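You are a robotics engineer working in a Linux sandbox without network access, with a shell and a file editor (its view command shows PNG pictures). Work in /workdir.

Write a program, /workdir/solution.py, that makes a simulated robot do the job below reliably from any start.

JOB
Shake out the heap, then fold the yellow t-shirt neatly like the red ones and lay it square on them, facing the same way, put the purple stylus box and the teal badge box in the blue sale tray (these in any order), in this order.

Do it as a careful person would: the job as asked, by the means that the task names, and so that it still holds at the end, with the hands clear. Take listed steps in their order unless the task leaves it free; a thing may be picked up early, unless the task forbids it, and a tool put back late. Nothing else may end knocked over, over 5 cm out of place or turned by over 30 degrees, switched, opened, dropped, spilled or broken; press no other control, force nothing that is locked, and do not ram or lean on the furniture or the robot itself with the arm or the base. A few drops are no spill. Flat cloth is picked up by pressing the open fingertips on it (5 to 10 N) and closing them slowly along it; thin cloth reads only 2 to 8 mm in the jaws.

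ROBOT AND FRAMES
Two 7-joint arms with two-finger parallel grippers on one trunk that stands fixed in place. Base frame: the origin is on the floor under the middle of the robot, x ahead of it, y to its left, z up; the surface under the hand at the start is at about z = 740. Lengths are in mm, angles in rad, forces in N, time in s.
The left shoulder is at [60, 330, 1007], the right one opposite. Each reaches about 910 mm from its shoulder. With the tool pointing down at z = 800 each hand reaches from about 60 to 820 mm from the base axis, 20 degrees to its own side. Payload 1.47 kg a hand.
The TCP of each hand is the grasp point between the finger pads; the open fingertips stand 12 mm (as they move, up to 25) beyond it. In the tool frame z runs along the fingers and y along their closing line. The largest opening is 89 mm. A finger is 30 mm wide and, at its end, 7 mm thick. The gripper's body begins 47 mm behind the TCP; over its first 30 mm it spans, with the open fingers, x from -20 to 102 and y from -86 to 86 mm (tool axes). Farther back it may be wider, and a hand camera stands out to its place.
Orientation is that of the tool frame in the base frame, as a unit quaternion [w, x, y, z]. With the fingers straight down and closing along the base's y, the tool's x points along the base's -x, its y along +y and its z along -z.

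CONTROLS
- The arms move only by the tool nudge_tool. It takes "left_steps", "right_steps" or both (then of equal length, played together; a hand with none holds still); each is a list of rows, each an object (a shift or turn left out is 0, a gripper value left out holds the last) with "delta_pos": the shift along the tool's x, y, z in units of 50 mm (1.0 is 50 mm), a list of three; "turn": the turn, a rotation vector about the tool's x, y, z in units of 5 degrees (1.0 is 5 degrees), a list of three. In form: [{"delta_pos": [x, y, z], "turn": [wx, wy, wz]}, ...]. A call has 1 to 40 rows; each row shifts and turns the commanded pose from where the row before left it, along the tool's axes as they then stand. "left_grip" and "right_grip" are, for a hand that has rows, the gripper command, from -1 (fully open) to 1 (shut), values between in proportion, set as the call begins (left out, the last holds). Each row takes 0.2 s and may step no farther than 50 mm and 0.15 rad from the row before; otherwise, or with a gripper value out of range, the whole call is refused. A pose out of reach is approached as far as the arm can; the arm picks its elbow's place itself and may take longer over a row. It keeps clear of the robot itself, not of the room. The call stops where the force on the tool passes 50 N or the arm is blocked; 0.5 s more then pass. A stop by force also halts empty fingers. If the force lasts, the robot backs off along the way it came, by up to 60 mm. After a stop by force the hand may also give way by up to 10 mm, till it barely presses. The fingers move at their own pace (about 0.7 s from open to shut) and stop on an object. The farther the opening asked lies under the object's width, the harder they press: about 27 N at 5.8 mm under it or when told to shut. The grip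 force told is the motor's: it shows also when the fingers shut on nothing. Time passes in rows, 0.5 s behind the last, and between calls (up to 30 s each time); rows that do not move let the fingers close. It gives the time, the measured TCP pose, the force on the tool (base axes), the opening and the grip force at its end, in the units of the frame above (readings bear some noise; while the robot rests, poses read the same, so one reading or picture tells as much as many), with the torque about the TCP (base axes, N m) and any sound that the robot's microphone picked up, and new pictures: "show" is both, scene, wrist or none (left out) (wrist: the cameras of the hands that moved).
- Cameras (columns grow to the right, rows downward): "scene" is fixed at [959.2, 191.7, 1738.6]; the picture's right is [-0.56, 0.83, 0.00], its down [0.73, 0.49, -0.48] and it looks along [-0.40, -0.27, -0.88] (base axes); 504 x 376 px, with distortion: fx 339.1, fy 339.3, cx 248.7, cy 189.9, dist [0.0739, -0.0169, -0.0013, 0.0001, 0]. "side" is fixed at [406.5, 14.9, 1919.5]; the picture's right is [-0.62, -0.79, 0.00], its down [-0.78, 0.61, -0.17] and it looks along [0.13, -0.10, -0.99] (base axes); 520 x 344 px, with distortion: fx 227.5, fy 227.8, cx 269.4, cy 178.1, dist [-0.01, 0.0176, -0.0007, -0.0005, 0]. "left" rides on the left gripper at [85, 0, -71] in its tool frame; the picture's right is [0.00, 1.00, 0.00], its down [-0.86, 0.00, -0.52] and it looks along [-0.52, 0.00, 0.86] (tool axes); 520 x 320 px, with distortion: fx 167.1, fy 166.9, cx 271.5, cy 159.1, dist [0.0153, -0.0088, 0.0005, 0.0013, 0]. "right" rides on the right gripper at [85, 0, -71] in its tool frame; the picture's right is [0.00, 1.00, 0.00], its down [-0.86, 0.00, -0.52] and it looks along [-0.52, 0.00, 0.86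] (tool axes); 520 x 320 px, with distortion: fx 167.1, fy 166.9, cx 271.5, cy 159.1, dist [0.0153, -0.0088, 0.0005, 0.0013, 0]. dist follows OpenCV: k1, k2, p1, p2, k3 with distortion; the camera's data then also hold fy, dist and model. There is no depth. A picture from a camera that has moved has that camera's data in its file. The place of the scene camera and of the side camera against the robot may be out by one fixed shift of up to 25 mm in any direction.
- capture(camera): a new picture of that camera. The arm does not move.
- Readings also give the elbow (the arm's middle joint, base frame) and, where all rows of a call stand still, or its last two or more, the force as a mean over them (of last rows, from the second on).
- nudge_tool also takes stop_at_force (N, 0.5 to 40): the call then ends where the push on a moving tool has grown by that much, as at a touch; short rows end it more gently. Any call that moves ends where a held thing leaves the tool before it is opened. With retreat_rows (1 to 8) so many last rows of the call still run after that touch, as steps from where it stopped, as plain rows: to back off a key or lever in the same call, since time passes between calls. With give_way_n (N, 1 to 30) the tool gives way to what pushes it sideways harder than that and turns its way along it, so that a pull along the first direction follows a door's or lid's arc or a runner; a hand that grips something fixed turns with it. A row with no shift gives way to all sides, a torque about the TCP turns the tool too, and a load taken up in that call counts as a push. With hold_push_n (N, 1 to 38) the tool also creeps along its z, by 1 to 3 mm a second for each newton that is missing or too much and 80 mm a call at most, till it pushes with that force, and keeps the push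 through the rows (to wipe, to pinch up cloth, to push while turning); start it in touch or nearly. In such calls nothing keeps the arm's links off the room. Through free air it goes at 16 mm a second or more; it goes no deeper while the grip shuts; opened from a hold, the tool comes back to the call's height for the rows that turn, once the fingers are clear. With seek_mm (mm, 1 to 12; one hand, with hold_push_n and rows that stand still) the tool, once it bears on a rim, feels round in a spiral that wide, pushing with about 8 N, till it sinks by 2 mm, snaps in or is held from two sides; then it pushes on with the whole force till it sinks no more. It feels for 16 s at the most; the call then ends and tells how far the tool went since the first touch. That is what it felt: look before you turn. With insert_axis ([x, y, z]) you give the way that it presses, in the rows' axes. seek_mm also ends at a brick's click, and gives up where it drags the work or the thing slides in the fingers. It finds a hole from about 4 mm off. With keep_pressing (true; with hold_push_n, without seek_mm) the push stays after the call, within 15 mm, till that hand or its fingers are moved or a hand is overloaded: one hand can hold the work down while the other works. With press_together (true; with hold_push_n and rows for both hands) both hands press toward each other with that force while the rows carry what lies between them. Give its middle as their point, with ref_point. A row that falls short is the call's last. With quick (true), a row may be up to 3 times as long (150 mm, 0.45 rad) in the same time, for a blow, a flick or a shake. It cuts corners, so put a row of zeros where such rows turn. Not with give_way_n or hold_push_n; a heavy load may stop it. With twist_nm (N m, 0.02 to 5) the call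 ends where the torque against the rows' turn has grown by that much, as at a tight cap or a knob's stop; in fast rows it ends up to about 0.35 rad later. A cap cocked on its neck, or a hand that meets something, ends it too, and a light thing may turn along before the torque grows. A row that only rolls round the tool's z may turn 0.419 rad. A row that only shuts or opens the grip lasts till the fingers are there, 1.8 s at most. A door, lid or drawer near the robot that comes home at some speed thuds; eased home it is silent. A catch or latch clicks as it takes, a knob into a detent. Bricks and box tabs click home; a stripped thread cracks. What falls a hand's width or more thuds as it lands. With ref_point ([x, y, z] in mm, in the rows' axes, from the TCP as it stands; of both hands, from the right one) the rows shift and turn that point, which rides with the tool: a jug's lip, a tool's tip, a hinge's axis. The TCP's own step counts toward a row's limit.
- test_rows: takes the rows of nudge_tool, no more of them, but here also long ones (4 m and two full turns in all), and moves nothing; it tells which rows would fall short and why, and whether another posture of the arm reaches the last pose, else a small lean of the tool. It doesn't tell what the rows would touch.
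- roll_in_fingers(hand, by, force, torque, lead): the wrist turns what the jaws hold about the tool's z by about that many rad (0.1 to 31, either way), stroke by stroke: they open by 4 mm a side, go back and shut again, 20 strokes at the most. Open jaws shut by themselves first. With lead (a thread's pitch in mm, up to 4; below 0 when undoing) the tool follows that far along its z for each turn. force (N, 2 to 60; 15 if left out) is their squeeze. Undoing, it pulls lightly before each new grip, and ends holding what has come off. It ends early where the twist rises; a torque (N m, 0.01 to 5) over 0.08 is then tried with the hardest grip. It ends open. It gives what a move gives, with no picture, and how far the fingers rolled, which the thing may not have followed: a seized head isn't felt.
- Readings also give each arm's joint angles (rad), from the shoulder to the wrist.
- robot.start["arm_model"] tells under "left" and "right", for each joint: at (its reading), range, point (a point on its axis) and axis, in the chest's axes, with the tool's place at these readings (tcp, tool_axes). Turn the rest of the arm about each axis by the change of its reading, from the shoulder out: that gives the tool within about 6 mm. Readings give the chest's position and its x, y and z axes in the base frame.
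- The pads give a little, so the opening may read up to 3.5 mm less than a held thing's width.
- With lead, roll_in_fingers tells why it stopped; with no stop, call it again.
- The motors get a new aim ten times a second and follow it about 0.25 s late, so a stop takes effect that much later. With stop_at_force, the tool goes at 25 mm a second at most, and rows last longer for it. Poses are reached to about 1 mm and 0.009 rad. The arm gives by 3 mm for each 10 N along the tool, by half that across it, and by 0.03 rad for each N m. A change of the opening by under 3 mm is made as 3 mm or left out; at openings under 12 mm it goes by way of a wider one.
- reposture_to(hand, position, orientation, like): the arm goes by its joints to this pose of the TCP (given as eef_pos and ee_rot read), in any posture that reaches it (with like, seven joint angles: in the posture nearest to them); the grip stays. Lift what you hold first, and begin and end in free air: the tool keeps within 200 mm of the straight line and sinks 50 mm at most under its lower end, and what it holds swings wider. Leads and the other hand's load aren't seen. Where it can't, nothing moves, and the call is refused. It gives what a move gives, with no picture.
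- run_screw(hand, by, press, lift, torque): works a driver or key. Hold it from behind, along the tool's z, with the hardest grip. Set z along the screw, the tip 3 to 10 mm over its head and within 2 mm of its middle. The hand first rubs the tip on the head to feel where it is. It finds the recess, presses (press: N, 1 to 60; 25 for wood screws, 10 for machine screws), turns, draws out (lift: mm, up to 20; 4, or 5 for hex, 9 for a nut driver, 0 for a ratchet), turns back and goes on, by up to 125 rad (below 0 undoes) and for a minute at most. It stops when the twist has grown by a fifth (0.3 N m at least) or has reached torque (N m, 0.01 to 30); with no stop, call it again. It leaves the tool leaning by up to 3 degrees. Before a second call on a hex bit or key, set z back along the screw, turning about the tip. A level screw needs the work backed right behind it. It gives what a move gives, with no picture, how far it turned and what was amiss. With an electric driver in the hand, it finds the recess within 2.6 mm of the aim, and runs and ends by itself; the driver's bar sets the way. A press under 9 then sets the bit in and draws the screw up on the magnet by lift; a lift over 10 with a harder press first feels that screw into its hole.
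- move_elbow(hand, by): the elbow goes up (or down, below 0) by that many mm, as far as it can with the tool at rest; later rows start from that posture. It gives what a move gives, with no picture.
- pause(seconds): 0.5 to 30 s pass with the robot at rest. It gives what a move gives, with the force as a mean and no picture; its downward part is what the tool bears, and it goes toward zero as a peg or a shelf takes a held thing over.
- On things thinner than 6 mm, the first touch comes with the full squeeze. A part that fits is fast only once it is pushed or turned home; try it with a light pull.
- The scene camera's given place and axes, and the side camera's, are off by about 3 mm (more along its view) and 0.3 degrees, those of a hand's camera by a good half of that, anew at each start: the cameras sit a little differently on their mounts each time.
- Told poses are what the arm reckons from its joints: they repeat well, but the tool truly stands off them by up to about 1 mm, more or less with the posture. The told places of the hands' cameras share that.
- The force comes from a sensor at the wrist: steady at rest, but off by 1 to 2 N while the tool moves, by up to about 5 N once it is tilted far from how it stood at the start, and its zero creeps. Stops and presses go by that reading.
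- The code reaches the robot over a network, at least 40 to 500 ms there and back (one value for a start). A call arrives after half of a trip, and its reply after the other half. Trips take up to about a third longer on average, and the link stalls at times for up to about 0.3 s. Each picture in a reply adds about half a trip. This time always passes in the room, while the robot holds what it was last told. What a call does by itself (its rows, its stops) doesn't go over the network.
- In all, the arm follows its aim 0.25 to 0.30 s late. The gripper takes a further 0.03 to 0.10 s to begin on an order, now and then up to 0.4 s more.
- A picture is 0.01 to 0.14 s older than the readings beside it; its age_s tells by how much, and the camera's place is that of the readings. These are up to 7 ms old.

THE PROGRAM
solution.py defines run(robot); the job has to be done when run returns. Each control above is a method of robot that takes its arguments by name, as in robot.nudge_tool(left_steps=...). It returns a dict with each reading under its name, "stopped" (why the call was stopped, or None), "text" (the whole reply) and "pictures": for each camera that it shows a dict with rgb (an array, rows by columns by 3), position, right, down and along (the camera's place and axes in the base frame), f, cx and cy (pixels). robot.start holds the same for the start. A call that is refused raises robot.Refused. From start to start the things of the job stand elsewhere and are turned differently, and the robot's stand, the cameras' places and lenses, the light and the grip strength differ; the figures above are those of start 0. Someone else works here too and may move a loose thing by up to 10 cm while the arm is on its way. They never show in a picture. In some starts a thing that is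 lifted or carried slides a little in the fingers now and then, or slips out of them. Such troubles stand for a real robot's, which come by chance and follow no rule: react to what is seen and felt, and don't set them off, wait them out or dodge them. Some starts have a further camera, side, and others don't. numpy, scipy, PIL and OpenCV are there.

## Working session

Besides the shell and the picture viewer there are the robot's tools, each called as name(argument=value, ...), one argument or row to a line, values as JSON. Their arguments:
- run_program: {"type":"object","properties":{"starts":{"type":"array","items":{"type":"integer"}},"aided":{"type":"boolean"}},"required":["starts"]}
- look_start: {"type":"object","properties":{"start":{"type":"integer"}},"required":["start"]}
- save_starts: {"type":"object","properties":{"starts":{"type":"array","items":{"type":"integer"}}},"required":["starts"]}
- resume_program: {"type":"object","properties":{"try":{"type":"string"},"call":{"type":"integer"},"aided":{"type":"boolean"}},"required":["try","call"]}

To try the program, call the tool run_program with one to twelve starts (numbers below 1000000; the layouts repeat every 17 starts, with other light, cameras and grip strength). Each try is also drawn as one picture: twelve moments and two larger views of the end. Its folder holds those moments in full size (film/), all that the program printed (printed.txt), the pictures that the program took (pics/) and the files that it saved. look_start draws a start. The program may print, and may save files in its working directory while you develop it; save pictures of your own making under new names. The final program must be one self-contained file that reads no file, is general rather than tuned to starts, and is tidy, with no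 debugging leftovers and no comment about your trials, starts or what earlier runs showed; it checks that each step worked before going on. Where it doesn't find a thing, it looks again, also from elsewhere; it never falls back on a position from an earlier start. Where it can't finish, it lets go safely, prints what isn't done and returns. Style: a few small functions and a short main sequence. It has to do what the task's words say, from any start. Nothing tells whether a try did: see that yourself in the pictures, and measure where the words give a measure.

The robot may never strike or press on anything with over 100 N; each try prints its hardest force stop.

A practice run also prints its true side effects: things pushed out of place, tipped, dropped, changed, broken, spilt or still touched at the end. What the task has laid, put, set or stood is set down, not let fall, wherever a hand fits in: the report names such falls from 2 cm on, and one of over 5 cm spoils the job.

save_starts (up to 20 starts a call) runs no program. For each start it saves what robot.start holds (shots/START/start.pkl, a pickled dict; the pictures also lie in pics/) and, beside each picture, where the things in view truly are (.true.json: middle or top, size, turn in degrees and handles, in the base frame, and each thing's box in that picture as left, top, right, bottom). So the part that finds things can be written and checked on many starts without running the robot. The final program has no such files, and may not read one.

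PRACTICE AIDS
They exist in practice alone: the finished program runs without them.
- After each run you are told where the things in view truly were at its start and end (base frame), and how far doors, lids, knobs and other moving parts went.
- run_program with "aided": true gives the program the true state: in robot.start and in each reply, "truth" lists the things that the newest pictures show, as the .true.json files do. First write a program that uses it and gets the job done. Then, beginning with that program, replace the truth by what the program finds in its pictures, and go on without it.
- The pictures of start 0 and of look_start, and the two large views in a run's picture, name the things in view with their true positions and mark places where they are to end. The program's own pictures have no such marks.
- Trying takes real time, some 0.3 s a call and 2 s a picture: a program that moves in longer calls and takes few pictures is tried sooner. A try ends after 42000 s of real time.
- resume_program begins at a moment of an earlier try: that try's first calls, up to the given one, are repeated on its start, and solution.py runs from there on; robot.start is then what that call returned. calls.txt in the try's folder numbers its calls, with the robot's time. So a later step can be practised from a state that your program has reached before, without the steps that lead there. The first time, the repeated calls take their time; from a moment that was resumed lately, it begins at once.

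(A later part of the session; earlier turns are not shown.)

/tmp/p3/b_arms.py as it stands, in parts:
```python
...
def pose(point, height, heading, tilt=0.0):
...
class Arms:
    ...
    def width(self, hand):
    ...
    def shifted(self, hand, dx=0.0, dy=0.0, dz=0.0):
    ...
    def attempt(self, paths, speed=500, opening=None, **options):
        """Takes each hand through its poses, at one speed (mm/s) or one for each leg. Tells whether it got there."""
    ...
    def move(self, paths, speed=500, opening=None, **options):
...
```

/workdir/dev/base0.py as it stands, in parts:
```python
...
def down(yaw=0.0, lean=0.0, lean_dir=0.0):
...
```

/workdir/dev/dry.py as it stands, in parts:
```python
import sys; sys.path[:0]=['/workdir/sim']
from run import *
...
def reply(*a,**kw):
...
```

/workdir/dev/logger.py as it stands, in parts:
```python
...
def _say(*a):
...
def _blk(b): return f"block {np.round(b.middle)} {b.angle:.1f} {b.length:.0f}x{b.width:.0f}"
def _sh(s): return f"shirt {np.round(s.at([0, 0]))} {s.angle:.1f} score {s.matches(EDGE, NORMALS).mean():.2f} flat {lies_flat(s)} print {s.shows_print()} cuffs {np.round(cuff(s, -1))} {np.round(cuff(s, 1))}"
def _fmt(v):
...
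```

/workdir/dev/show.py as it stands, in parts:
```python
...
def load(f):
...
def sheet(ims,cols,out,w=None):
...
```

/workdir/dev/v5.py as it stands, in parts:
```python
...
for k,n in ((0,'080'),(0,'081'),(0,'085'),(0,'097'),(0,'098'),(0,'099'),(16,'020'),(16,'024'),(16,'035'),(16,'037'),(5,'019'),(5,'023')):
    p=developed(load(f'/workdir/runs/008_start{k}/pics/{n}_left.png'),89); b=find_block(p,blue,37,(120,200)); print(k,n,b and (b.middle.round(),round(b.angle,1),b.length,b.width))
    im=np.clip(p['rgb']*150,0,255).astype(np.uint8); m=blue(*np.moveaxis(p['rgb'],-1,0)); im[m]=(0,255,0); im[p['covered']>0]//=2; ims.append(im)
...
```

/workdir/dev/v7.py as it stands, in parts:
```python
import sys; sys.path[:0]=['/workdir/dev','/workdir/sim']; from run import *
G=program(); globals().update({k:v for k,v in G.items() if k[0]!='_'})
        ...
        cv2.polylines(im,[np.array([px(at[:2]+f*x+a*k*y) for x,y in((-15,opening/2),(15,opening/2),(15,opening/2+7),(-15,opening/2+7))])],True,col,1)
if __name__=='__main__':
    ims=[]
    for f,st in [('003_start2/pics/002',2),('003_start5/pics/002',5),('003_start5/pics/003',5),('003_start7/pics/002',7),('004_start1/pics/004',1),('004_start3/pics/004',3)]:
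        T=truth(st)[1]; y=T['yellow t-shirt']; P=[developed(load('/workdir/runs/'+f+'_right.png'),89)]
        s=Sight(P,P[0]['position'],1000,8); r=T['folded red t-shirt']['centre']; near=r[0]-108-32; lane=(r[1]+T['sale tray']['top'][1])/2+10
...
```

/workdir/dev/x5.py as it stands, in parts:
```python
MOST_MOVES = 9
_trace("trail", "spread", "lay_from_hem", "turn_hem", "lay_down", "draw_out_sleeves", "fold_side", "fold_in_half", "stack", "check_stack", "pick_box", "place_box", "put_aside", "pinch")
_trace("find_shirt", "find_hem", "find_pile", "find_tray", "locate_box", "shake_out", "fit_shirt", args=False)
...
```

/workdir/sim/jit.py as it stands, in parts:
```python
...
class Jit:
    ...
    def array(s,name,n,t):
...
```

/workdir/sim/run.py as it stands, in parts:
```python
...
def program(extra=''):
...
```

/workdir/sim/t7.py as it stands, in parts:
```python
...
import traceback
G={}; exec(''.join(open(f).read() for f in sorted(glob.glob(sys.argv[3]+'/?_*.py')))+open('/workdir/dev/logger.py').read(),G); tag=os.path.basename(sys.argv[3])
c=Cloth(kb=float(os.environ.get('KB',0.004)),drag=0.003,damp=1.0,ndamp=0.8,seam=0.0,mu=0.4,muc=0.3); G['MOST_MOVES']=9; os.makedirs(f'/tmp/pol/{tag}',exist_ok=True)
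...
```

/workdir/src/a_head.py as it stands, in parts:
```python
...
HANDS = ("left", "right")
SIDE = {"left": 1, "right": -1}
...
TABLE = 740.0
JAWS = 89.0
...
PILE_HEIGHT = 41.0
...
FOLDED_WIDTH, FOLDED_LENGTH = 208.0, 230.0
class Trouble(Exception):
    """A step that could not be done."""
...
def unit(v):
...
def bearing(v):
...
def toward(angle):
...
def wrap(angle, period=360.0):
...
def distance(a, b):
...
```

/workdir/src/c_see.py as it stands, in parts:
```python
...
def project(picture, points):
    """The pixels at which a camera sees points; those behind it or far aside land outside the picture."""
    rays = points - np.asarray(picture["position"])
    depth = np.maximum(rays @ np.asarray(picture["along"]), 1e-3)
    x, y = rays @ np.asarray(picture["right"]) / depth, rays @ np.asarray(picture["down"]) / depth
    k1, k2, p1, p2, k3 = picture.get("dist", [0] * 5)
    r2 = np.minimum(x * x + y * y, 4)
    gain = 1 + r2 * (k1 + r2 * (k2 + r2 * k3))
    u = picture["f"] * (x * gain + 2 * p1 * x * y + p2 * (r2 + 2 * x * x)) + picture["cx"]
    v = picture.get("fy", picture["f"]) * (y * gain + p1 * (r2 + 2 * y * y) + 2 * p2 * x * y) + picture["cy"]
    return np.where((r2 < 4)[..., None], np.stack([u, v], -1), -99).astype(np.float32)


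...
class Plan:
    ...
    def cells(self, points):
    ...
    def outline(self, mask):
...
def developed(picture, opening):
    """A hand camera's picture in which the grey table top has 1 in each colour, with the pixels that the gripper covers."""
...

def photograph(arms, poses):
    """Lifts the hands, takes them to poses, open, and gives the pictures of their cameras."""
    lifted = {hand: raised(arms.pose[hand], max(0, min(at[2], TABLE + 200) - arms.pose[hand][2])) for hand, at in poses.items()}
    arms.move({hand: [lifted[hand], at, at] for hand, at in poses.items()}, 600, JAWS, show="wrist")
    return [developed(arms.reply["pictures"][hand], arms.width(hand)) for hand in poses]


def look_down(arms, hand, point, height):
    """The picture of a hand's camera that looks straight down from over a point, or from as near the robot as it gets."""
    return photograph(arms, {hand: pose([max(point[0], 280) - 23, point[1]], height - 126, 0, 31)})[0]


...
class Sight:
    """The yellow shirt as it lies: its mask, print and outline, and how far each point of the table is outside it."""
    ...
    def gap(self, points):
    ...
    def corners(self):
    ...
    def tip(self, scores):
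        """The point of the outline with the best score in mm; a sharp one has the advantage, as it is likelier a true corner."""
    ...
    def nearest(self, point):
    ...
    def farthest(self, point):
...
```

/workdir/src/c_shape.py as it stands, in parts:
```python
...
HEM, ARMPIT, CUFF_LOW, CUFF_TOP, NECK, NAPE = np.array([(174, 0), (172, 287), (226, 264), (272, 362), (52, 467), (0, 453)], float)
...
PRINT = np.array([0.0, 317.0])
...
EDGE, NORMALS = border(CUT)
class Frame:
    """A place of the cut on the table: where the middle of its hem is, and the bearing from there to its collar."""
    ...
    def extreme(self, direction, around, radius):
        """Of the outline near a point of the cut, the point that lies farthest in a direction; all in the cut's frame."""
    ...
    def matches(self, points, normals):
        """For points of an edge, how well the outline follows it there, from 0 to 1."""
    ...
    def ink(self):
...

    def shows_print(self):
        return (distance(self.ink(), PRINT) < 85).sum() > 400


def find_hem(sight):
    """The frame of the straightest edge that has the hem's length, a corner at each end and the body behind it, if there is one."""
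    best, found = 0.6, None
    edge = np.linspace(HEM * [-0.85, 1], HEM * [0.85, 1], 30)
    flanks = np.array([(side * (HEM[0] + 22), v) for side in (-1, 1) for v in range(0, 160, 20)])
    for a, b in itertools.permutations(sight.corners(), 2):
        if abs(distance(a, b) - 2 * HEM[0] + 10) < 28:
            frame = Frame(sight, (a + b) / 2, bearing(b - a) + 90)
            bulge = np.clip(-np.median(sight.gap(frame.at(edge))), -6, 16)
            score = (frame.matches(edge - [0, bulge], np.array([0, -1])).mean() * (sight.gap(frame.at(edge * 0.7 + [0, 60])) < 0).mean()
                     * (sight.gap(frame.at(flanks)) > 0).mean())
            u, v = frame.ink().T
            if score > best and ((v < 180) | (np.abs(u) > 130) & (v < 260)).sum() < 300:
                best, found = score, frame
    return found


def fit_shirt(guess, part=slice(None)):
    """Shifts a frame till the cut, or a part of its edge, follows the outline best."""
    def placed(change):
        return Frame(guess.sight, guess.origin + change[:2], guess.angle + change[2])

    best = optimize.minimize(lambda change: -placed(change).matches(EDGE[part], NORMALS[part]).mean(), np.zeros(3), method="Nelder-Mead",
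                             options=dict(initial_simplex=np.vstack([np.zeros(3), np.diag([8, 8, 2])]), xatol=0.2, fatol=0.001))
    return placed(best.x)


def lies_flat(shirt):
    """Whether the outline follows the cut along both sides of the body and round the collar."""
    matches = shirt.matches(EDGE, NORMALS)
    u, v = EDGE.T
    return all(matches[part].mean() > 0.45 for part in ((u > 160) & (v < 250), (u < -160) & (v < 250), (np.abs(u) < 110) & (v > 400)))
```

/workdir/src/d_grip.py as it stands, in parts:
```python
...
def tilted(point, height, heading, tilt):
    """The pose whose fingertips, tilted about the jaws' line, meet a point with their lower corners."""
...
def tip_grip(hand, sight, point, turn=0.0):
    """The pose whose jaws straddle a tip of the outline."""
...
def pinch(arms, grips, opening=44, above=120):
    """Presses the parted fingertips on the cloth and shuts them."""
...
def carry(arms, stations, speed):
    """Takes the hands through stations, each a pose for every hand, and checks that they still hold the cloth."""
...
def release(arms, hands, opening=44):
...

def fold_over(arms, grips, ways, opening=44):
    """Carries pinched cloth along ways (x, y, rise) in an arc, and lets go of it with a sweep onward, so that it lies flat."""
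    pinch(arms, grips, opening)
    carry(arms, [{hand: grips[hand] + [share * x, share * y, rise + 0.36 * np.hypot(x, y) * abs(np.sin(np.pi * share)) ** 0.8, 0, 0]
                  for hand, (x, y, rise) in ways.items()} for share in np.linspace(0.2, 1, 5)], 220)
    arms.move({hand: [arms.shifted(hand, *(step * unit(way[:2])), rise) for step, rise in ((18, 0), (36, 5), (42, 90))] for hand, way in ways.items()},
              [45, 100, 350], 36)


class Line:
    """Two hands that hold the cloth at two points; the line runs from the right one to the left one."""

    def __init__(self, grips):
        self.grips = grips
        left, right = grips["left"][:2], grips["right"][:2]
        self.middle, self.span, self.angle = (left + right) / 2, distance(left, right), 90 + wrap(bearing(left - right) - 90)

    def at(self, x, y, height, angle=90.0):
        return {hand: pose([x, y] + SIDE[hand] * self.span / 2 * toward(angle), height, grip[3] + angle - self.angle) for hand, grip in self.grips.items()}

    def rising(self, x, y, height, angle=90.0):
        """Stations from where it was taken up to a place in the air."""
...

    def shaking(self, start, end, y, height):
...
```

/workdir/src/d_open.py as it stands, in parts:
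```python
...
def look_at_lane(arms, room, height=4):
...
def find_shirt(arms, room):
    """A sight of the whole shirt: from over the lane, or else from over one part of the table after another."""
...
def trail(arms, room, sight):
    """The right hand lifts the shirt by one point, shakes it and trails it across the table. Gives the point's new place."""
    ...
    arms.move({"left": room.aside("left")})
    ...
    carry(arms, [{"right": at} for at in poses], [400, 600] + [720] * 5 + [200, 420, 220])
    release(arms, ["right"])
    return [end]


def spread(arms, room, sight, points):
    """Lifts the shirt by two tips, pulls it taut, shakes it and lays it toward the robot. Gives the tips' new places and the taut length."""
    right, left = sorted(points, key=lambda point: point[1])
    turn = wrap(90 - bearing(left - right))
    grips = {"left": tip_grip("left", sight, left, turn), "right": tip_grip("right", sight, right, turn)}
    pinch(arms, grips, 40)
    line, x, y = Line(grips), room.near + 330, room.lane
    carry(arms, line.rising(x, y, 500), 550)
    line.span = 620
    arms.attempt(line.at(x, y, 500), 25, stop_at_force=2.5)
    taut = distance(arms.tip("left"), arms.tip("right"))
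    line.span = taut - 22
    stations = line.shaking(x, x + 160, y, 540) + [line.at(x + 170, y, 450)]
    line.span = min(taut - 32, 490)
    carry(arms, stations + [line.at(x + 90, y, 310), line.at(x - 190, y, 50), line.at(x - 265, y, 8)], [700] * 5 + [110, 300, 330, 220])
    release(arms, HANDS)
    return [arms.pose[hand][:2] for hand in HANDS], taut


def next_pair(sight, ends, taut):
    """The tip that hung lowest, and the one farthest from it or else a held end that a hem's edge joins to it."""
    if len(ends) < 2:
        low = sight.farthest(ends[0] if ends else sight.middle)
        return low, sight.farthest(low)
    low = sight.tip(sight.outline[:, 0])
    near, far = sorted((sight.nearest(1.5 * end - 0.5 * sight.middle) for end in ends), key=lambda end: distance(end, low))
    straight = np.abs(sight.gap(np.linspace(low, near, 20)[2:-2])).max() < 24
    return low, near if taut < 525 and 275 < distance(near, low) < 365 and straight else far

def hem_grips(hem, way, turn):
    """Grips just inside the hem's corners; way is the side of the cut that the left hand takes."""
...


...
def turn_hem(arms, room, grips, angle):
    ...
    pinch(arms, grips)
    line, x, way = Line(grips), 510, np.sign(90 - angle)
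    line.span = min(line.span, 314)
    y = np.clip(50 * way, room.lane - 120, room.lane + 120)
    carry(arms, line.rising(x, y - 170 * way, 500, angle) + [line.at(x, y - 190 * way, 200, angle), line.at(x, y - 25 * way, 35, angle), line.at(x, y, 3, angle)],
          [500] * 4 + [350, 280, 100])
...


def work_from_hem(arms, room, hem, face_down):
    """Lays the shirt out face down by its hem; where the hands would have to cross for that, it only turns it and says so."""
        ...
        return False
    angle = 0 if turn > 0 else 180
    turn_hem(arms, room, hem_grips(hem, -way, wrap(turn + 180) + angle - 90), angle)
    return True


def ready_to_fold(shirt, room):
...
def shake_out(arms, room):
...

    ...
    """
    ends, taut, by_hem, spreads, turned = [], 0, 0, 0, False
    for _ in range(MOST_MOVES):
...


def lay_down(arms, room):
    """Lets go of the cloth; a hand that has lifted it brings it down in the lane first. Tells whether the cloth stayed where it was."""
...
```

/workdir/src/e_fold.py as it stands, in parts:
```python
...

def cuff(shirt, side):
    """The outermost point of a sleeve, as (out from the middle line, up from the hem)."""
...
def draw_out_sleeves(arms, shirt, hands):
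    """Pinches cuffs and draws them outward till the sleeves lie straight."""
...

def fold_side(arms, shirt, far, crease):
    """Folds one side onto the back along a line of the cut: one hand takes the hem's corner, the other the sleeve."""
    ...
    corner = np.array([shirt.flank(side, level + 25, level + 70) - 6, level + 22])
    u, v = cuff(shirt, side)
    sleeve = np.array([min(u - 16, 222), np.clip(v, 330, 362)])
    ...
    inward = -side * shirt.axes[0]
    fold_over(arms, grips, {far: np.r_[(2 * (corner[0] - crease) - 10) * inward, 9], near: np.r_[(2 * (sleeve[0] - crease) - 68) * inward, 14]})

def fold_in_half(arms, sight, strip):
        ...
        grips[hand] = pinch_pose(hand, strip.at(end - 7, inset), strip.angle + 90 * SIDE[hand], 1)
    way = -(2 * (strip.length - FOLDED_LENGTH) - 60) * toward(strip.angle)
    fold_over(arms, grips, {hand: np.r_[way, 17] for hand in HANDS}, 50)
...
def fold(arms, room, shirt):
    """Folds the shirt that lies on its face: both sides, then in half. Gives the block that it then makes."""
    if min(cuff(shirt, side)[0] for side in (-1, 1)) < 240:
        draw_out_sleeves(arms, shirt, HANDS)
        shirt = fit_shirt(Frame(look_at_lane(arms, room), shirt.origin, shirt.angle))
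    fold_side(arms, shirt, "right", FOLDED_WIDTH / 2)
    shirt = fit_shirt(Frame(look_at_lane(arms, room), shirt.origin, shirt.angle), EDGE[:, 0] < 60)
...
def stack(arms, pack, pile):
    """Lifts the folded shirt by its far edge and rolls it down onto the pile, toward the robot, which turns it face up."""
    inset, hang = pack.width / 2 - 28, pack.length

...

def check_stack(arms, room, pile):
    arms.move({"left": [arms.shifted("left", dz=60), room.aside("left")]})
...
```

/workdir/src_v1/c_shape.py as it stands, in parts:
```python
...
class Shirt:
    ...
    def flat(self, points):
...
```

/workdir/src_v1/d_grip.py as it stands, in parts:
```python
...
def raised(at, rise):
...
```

View /workdir/view/a.png

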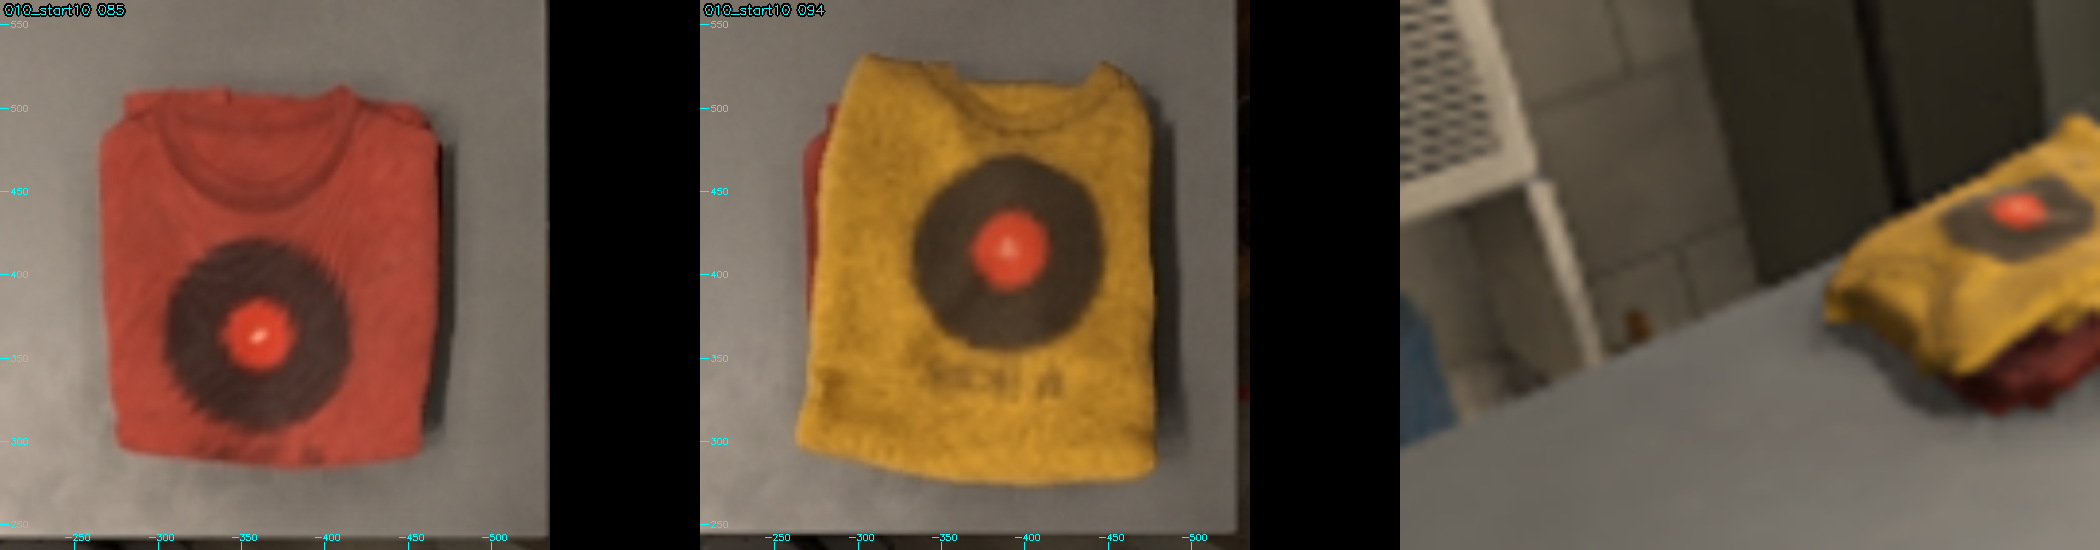

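```bash
cd /workdir; cp -r src src_v3; python3 - <<'E'
def sub(p,*pairs):
    s=open(p).read()
    for a,b in pairs:
        assert a in s,(p,a)
        s=s.replace(a,b)
    open(p,'w').write(s)
def cut(p,a,b,new):
    s=open(p).read(); i=s.index(a); j=s.index(b,i) if b else len(s); open(p,'w').write(s[:i]+new+s[j:])

cut('src/c_see.py','def photograph(','def look_down(','''def photograph(arms, poses):
    """Lifts the hands, takes them to poses, open, and gives the pictures of their cameras. Arms in each other's way go one by one."""
    lifted = {hand: raised(arms.pose[hand], max(0, min(at[2], TABLE + 200) - arms.pose[hand][2])) for hand, at in poses.items()}
    if not arms.attempt({hand: [lifted[hand], at, at] for hand, at in poses.items()}, 600, JAWS, show="wrist"):
        for hand in sorted(poses, key=lambda hand: arms.pose[hand][0]):
            arms.attempt({hand: poses[hand]}, 250)
        arms.move(poses, 250, JAWS, show="wrist")
    return [developed(arms.reply["pictures"][hand], arms.width(hand)) for hand in poses]


''')

cut('src/c_shape.py','    def shows_print','def fit_shirt','''    def shows_print(self):
        return (distance(self.ink(), PRINT) < 85).sum() > 400

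    def face_up(self):
        """Whether the print shows in its place, and not merely on a part that is folded over."""
        return self.shows_print() and self.sight.gap(self.at([PRINT + [0, 60]]))[0] < 0

    def cuff(self, side):
        """The outermost point of a sleeve, as (out from the middle line, up from the hem)."""
        return self.extreme([side, 0], [230 * side, 330], 110) * [side, 1]


def find_hem(sight):
    """The frame of the straightest edge that has the hem's length, a square corner at each end and the body behind it, if there is one."""
    best, found = 0.55, None
    edge = np.linspace(HEM * [-0.85, 1], HEM * [0.85, 1], 30)
    beside, within = (np.array([[(side * u, v) for v in range(20, 140, 15)] for side in (-1, 1)]) for u in (HEM[0] + 22, HEM[0] - 60))
    for a, b in itertools.permutations(sight.corners(), 2):
        if abs(distance(a, b) - 2 * HEM[0] + 12) < 30:
            frame = Frame(sight, (a + b) / 2, bearing(b - a) + 90)
            bulge = np.clip(-np.median(sight.gap(frame.at(edge))), -6, 16)
            score = (frame.matches(edge - [0, bulge], np.array([0, -1])).mean() * (sight.gap(frame.at(within)) < 0).mean(1).min()
                     * (sight.gap(frame.at(beside)) > 0).mean())
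            u, v = frame.ink().T
            if score > best and ((v < 180) | (np.abs(u) > 130) & (v < 260)).sum() < 300:
                best, found = score, frame
    return found


''')
sub('src/c_shape.py',('''    """Whether the outline follows the cut along both sides of the body and round the collar."""''','''    """Whether the outline follows the cut along both sides of the body and round the collar, and the sleeves are out."""'''),
('''    return all(matches[part].mean() > 0.45 for part in ((u > 160) & (v < 250), (u < -160) & (v < 250), (np.abs(u) < 110) & (v > 400)))''',
'''    parts = (u > 160) & (v < 250), (u < -160) & (v < 250), (np.abs(u) < 110) & (v > 400)
    return all(matches[part].mean() > 0.45 for part in parts) and min(shirt.cuff(-1)[0], shirt.cuff(1)[0]) > 198'''))

cut('src/d_grip.py','def fold_over(','class Line','''def sweep_off(arms, ways):
    """Lets go of the cloth while moving on along ways, so that what was pinched lies down flat."""
    arms.move({hand: [arms.shifted(hand, *(step * unit(way[:2])), rise) for step, rise in ((18, 0), (36, 5), (42, 90))] for hand, way in ways.items()},
              [45, 100, 350], 36)


def fold_over(arms, grips, ways, opening=44):
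    """Carries pinched cloth along ways (x, y, rise) in an arc and lays it down."""
    pinch(arms, grips, opening)
    carry(arms, [{hand: grips[hand] + [share * x, share * y, rise + 0.36 * np.hypot(x, y) * abs(np.sin(np.pi * share)) ** 0.8, 0, 0]
                  for hand, (x, y, rise) in ways.items()} for share in np.linspace(0.2, 1, 5)], 220)
    sweep_off(arms, ways)


''')

cut('src/d_open.py','def spread(','def hem_grips(','''def spread(arms, room, sight, points):
    """Lifts the shirt by two tips, pulls it taut, shakes it and lays it toward the robot. Gives the first tip's new place."""
    tips = dict(zip(HANDS, points if points[0][1] > points[1][1] else points[::-1]))
    turn = wrap(90 - bearing(tips["left"] - tips["right"]))
    grips = {hand: tip_grip(hand, sight, tip, turn) for hand, tip in tips.items()}
    pinch(arms, grips, 40)
    line, x, y = Line(grips), room.near + 350, room.lane
    carry(arms, line.rising(x, y, 500), 550)
    line.span = 620
    arms.attempt(line.at(x, y, 500), 25, stop_at_force=2.5)
    taut = distance(arms.tip("left"), arms.tip("right"))
    line.span = taut - 22
    far = min(x + 180, 780)
    stations = line.shaking(x, far, y, 560) + [line.at(far, y, 480)]
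    line.span = min(taut - 32, 490)
    carry(arms, stations + [line.at(x + 85, y, 310), line.at(x - 195, y, 50), line.at(x - 270, y, 8)], [700] * 5 + [130, 300, 330, 220])
    release(arms, HANDS)
    return arms.pose["left" if tips["left"] is points[0] else "right"][:2], True


def next_pair(sight, held, by_both):
    """The tip that hung lowest, and the one that was taken last; with nothing to go by, the two that lie farthest apart."""
    kept = sight.farthest(sight.middle) if held is None else sight.nearest(1.4 * held - 0.4 * sight.middle)
    return sight.tip(sight.outline[:, 0]) if by_both else sight.farthest(kept), kept


''')
sub('src/d_open.py',('''    release(arms, ["right"])
    return [end]''','''    release(arms, ["right"])
    return end, False'''),
('''    line, x, way = Line(grips), 510, np.sign(90 - angle)
    line.span = min(line.span, 314)
    y = np.clip(50 * way, room.lane - 120, room.lane + 120)
''','''    line, x, way = Line(grips), 510, np.sign(90 - angle)
    line.span = min(line.span, 314)
    y = np.clip(20 * way, room.lane - 120, room.lane + 120)
'''),
('''    angle = 0 if turn > 0 else 180
''','''    angle = 0 if (turn > 0 if abs(turn) < 160 else room.lane < 0) else 180
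'''))
cut('src/d_open.py','    ends, taut, by_hem','def lay_down(','''    last, by_hem, spreads, turned = (None, False), 0, 0, False
    for _ in range(MOST_MOVES):
        sight = find_shirt(arms, room)
        hem = find_hem(sight)
        if hem and ready_to_fold(fit_shirt(hem), room):
            return fit_shirt(hem)
        pair = next_pair(sight, *last)
        by_hem = by_hem + 1 if hem else 0
        try:
            if by_hem % 6:
                turned, last, spreads = work_from_hem(arms, room, hem, turned or not hem.face_up()), (None, False), 0
            elif abs(sight.middle[1] - room.lane) > 260 or distance(*pair) < 200 or spreads > 5:
                turned, spreads = False, 0
                last = trail(arms, room, sight)
            else:
                turned, spreads = False, spreads + 1
                last = spread(arms, room, sight, pair)
        except Trouble:
            last = last if lay_down(arms, room) else (None, False)
    raise Trouble("the shirt could not be spread out flat")


''')

cut('src/e_fold.py','def cuff(','def fold_side(','')
sub('src/e_fold.py',('u, v = cuff(shirt, side)','u, v = shirt.cuff(side)'),
('(2 * (corner[0] - crease) - 10)','(2 * (corner[0] - crease) - 26)'),
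('way = -(2 * (strip.length - FOLDED_LENGTH) - 60) * toward(strip.angle)','way = (10 - strip.length) * toward(strip.angle)'),
('''    if min(cuff(shirt, side)[0] for side in (-1, 1)) < 240:
        draw_out_sleeves(arms, shirt, HANDS)
        shirt = fit_shirt(Frame(look_at_lane(arms, room), shirt.origin, shirt.angle))
''',''))
cut('src/e_fold.py','    inset, hang = pack.width','def check_stack(','''    inset, edge = pack.width / 2 - 28, pack.length / 2

    def station(block, ahead, height):
        return {hand: tilted(block.at(ahead, inset * SIDE[hand]), height, block.angle - 90, 20 * (hand == "left")) for hand in HANDS}

    pinch(arms, station(pack, edge - 7, 1), 50)
    start, hang = pile.length / 2 + 2, FOLDED_LENGTH
    top = PILE_HEIGHT + hang + 40
    carry(arms, [station(pack, edge - 60, 125), station(pack, edge - 150, hang + 20), station(pack, edge - 150, top)]
          + [station(pile, start, top)] * 3, [220, 250, 250, 300, 300, 300])
    carry(arms, [station(pile, start - hang * back, PILE_HEIGHT + hang * up) for back, up in ((0.0, 1.0), (0.36, 0.70), (0.68, 0.35), (0.86, 0.07))],
          [120, 170, 170, 130])
    sweep_off(arms, {hand: -toward(pile.angle) for hand in HANDS})


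''')
sub('dev/logger.py',('np.round(cuff(s, -1))} {np.round(cuff(s, 1))','np.round(s.cuff(-1))} {np.round(s.cuff(1))'))
sub('dev/x5.py',('"draw_out_sleeves", ',''))
E
cat >> dev/x5.py <<'E'
_check_stack = check_stack
def check_stack(arms, room, pile):
    try: _check_stack(arms, room, pile)
    finally:
        try:
            photograph(arms, {"right": pose(pile.middle + [0, 230], 200, 90, -35)}); photograph(arms, {"right": pose(pile.middle + [0, 230], 25, 90, -35)})
            photograph(arms, {"right": pose(pile.middle + [230, 30], 25, 0, -20)}); arms.move({"right": arms.shifted("right", dz=200)})
        except Trouble as e: _say("side view", e)
_put = put_shirt_away
def put_shirt_away(arms):
    resumed = arms.robot.start["time_s"] > 1
    try: _put(arms)
    except Trouble as e:
        if not resumed: raise
        _say("TROUBLE", e)
    if resumed: raise SystemExit("shirt done")
E
cat > dev/v6.py <<'E'
import sys; sys.path[:0]=['/workdir/dev','/workdir/sim']; from run import *
G=program(); globals().update({k:v for k,v in G.items() if k[0]!='_'})
def draw(s,sh=None,pts=(),text='',pair=()):
    im=np.where(s.views[0][1][...,None]&((s.plan.y>s.middle[1])|~s.views[-1][1])[...,None],s.views[0][0],s.views[-1][0]); im=np.clip(im*160,0,255).astype(np.uint8).copy(); px=lambda p:tuple(int(v) for v in s.plan.cells(p)[::-1])
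    for p in s.outline[::2]: im[px(p)[::-1]]=(0,0,0)
    if sh:
        for p,m in zip(sh.at(EDGE),sh.matches(EDGE,NORMALS)): cv2.circle(im,px(p),1,(int(255*(1-m)),int(255*m),255*int(m<0.3)),-1)
        cv2.circle(im,px(sh.at(PRINT)),4,(255,255,255),1)
    for p in pts: cv2.circle(im,px(p[:2]),5,(0,0,255),1)
    for p in pair: cv2.circle(im,px(p[:2]),3,(255,0,255),-1)
    return lab(np.ascontiguousarray(im[::-1,::-1][95:-75,70:-70]),text)
def real_sight(f,w=89,h=4):
    P=[developed(load(q),w) for q in(f,f.replace('left','right'))]
    return Sight(P,[520,(P[0]['position'][1]+P[1]['position'][1])/2],1000,h)
if __name__=='__main__':
    ims=[]
    for f in sys.argv[2:]:
        s=real_sight(glob.glob('/workdir/runs/'+f.replace(':','*/pics/')+'_left.png')[0],89 if f[:3]>'005' else 58)
        h=find_hem(s); sh=h and fit_shirt(h); ims.append(draw(s,sh,s.corners(),text=f'{f} flat {sh and lies_flat(sh)} up {h and h.face_up()}'))
    sheet(ims,int(sys.argv[1]),'/workdir/view/a.png')
E
python3 dev/v6.py 5 010_start10:{029,037,045,052,059} 010_start4:{030,041,051,077,087,096} 004_start1:{022,034} 004_start3:{022,034} 005:{047,056} 006:{055,062} 007:055
```

```text
(no output)
```

View /workdir/view/a.png

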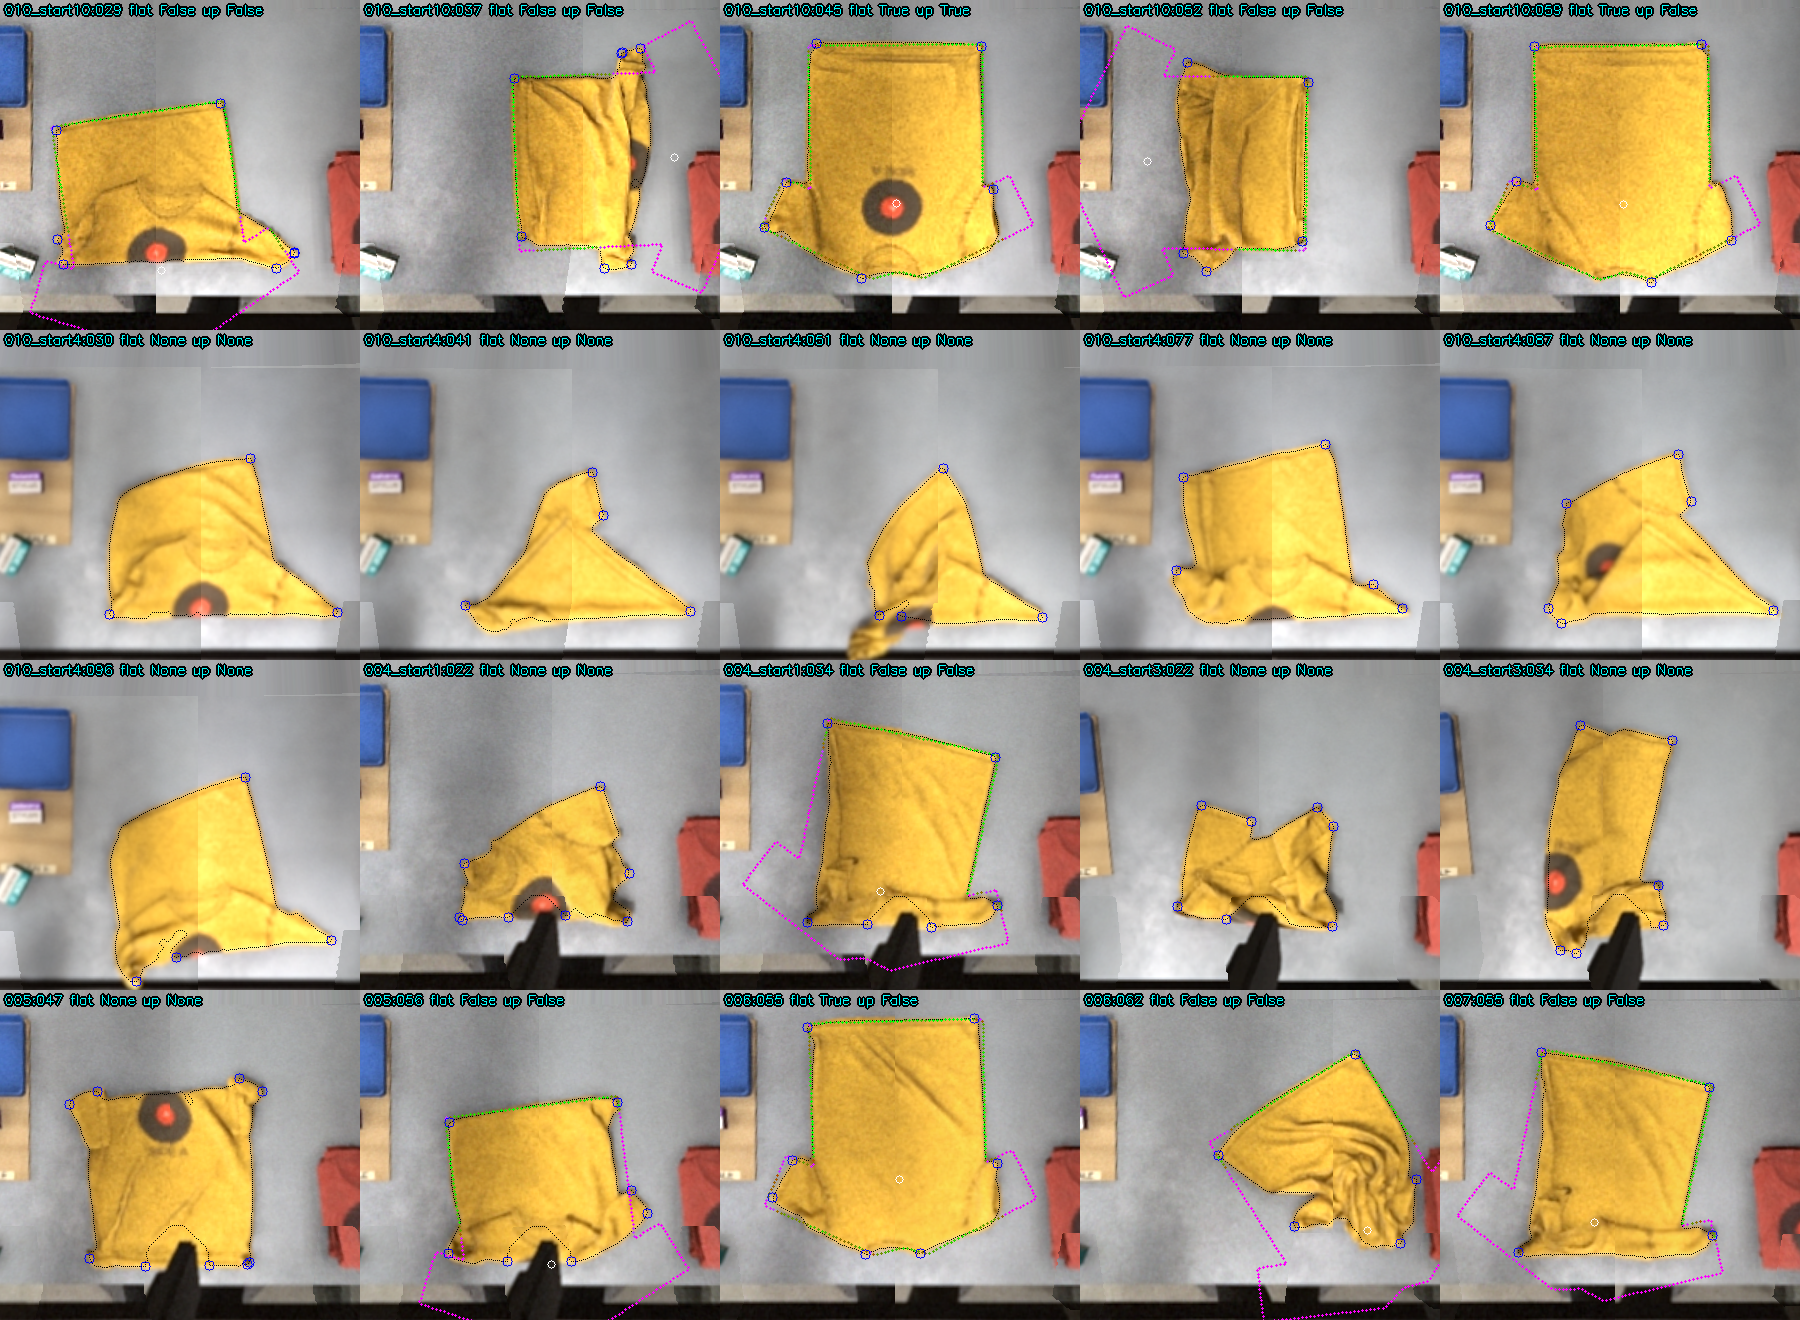

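```bash
cd /workdir; cat > dev/ed.py <<'E'
def sub(p,*pairs):
    p='/workdir/'+p; s=open(p).read()
    for a,b in pairs:
        assert a in s,(p,a)
        s=s.replace(a,b)
    open(p,'w').write(s)
def cut(p,a,b,new):
    p='/workdir/'+p; s=open(p).read(); i=s.index(a); j=s.index(b,i) if b else len(s); open(p,'w').write(s[:i]+new+s[j:])
E
PYTHONPATH=dev python3 - <<'E'
from ed import *
cut('src/c_shape.py','    best, found = 0.55','            bulge =','''    best, found = 0.55, None
    for a, b in itertools.permutations(sight.corners(), 2):
        half = distance(a, b) / 2
        if -32 < half - HEM[0] < 10:
            frame, edge = Frame(sight, (a + b) / 2, bearing(b - a) + 90), np.linspace([-0.85 * half, 0], [0.85 * half, 0], 30)
            beside, within = (np.array([[(side * u, v) for v in range(20, 140, 15)] for side in (-1, 1)]) for u in (half + 28, half - 55))
''')
E
python3 dev/v6.py 5 010_start10:{029,037,045,052,059} 010_start4:{030,041,051,077,087,096} 004_start1:{022,034} 004_start3:{022,034} 005:{047,056} 006:{055,062} 007:055 ; cat src/?_*.py dev/logger.py dev/x5.py > solution.py;  export OMP_NUM_THREADS=1 OPENBLAS_NUM_THREADS=1; python3 dev/dry.py 4 0 -1 | head -20; grep -v '^      ' /tmp/dry/log.txt | grep -E '^(>>|<<|!!|squ|EXIT|TRO|side)' | cut -c1-150 | grep -v pinch | head -40; python3 - <<'E'
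import sys; sys.path[:0]=['/workdir/dev']; from v6 import *
for f in '010_start10:029 010_start10:037 010_start10:052 010_start4:030 010_start4:041 010_start4:051 010_start4:077 010_start4:087 010_start4:096 004_start1:022 004_start3:022 004_start3:034'.split():
    s=real_sight(glob.glob('/workdir/runs/'+f.replace(':','*/pics/')+'_left.png')[0],89 if f[:3]>'005' else 58); h=find_hem(s); print(f,h and (h.origin.round(),round(h.angle)))
E
```

```text
Not done: shaking out, folding and stacking the yellow t-shirt (the yellow shirt is not in sight)
Not done: putting the purple stylus box in the tray (the purple stylus box is not in sight)
Not done: putting the teal badge box in the tray (the teal badge box is not in sight)
167.82000000001213 62.460000000004165
<< find_pile block [ 341. -505.] 0.6 226x197
<< find_tray block [640. 282.] -41.8 141x133
<< find_shirt sight [465.   1.] area 173 hidden 0 ink 0
<< find_hem shirt [232.  -0.] 0.0 score 0.86 flat True print False cuffs [269. 358.] [269. 358.]
<< fit_shirt shirt [231.  -0.] 0.1 score 0.87 flat True print False cuffs [270. 361.] [268. 361.]
>> turn_hem   {left:[238,154,740,90,0] right:[238,-154,740,90,0]} 0
<< find_shirt sight [ 510. -101.] area 103 hidden 35 ink 0
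<< find_hem shirt [509.  30.] -89.7 score 0.27 flat False print False cuffs [206. 210.] [208. 204.]
<< fit_shirt shirt [511.  34.] -90.2 score 0.29 flat False print False cuffs [205. 216.] [208. 207.]
>> lay_from_hem   {left:[355,23,740,0,0] right:[663,26,740,0,2]}
<< find_shirt sight [441. -12.] area 169 hidden 0 ink 0
<< find_hem shirt [671. -12.] 180.3 score 0.80 flat True print False cuffs [265. 361.] [257. 335.]
<< fit_shirt shirt [674. -13.] 180.0 score 0.83 flat True print False cuffs [263. 358.] [259. 336.]
<< fit_shirt shirt [674. -13.] 180.0 score 0.83 flat True print False cuffs [263. 358.] [259. 336.]
<< shake_out shirt [674. -13.] 180.0 score 0.83 flat True print False cuffs [263. 358.] [259. 336.]
>> fold_side  shirt [674. -13.] 180.0 score 0.83 flat True print False cuffs [263. 358.] [259. 336.] right 104
<< fit_shirt shirt [677. -24.] 179.6 score 0.52 flat False print False cuffs [268. 356.] [100. 316.]
>> fold_side  shirt [677. -24.] 179.6 score 0.52 flat False print False cuffs [268. 356.] [100. 316.] left 112
squared folding its sides block [452.   2.] 0.7 448x211 out 16
>> fold_in_half  block [452.   2.] 0.7 448x211
squared folding it in half block [303.  -2.] 27.0 224x230 out 53
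<< find_pile block [ 341. -505.] 0.0 226x200
>> stack  block [303.  -2.] 27.0 224x230 block [ 341. -505.] 0.0 226x200
>> check_stack   block [ 341. -505.] 0.0 226x200
!! check_stack Trouble('the yellow shirt is not in sight')
<< find_tray block [637. 277.] 0.0 144x158
!! locate_box Trouble('the purple stylus box is not in sight')
<< find_tray block [637. 277.] 0.0 144x158
!! locate_box Trouble('the teal badge box is not in sight')
010_start10:029 (array([595., 108.]), 189)
010_start10:037 (array([514.,  70.]), -87)
010_start10:052 (array([505., -66.]), 88)
010_start4:030 None
010_start4:041 None
010_start4:051 None
010_start4:077 (array([567., -10.]), 193)
010_start4:087 None
010_start4:096 None
004_start1:022 None
004_start3:022 None
004_start3:034 None
```

resume_program(
  try="010_start10",
  call=41,
  aided=true,
)

```text
start 10: the program ran to its end; ended at 228 s after 33 calls; force stops 0; side effects: none; picture: runs/011_start10/film.png
truly, at the start (base frame, mm): yellow t-shirt middle [725.0, -372.0, 775.0], its own corners (two of the hem, then the upper outer ends) [[649.0, -399.0, 742.0], [712.0, -353.0, 741.0], [779.0, -457.0, 741.0], [641.0, -328.0, 743.0]], the middle of its top edge [831.0, -384.0, 742.0], 17% lying open; purple stylus box middle [565.0, 405.0, 761.0], turned -87.0 degrees; sale tray top [685.0, 405.0, 753.0], turned -90.0 degrees; teal badge box middle [307.0, 344.0, 754.0], turned 70.0 degrees; folded red t-shirt middle [402.0, -364.0, 771.0], turned -90.0 degrees; folded red t-shirt middle [411.0, -373.0, 750.0], turned -93.0 degrees; sale board middle [605.0, 405.0, 744.0], turned -90.0 degrees; blue sale tray middle [685.0, 405.0, 763.0], turned -90.0 degrees
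truly, at the end (base frame, mm): yellow t-shirt middle [380.0, -368.0, 796.0], its own corners (two of the hem, then the upper outer ends) [[495.0, -317.0, 787.0], [484.0, -437.0, 787.0], [398.0, -416.0, 810.0], [429.0, -304.0, 800.0]], the middle of its top edge [504.0, -382.0, 783.0], 29% lying open; purple stylus box middle [565.0, 405.0, 761.0], turned -87.0 degrees; sale tray top [685.0, 405.0, 753.0], turned -90.0 degrees; teal badge box middle [307.0, 344.0, 754.0], turned 70.0 degrees; folded red t-shirt middle [402.0, -364.0, 771.0], turned -90.0 degrees; folded red t-shirt middle [411.0, -373.0, 750.0], turned -93.0 degrees; sale board middle [605.0, 405.0, 744.0], turned -90.0 degrees; green shorts middle [664.0, 664.0, 773.0], its own corners (two of the hem, then the upper outer ends) [[654.0, 618.0, 741.0], [784.0, 627.0, 741.0], [783.0, 732.0, 746.0], [634.0, 757.0, 742.0]], the middle of its top edge [740.0, 684.0, 741.0], 18% lying open
truly, parts that move: furnace filter door turns from 0 (shut) to 95 (open) degrees: -0 at the start, -0 to -0 on the way, -0 at the end
```

run_program(
  starts=[19],
  aided=true,
)

```text
start 19: the program ran to its end; ended at 193 s after 77 calls; force stops 0; side effects: none; picture: runs/012_start19/film.png
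truly, at the start (base frame, mm): yellow t-shirt middle [781.0, -376.0, 775.0], its own corners (two of the hem, then the upper outer ends) [[705.0, -348.0, 742.0], [783.0, -353.0, 741.0], [769.0, -475.0, 741.0], [744.0, -288.0, 743.0]], the middle of its top edge [855.0, -452.0, 742.0], 17% lying open; purple stylus box middle [603.0, 420.0, 761.0], turned -87.0 degrees; sale tray top [723.0, 420.0, 753.0], turned -90.0 degrees; teal badge box middle [523.0, 474.0, 763.0], turned -73.0 degrees; folded red t-shirt middle [462.0, -362.0, 771.0], turned -86.0 degrees; folded red t-shirt middle [475.0, -367.0, 750.0], turned -88.0 degrees; sale board middle [643.0, 420.0, 744.0], turned -90.0 degrees
truly, at the end (base frame, mm): yellow t-shirt middle [424.0, -369.0, 794.0], its own corners (two of the hem, then the upper outer ends) [[551.0, -281.0, 789.0], [538.0, -416.0, 784.0], [433.0, -402.0, 795.0], [428.0, -340.0, 786.0]], the middle of its top edge [537.0, -366.0, 805.0], 28% lying open; purple stylus box middle [719.0, 395.0, 765.0], turned 0.0 degrees; sale tray top [723.0, 420.0, 753.0], turned -90.0 degrees; teal badge box middle [722.0, 454.0, 767.0], turned 1.0 degrees; sale board middle [642.0, 420.0, 744.0], turned -90.0 degrees; blue sale tray middle [723.0, 420.0, 763.0], turned -90.0 degrees; folded red t-shirt middle [462.0, -362.0, 771.0], turned -86.0 degrees; folded red t-shirt middle [475.0, -367.0, 750.0], turned -88.0 degrees; green shorts middle [714.0, 664.0, 773.0], its own corners (two of the hem, then the upper outer ends) [[704.0, 618.0, 741.0], [834.0, 627.0, 741.0], [833.0, 732.0, 746.0], [684.0, 757.0, 742.0]], the middle of its top edge [790.0, 684.0, 741.0], 18% lying open
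truly, parts that move: furnace filter door turns from 0 (shut) to 95 (open) degrees: -0 at the start, -0 to -0 on the way, -0 at the end
```

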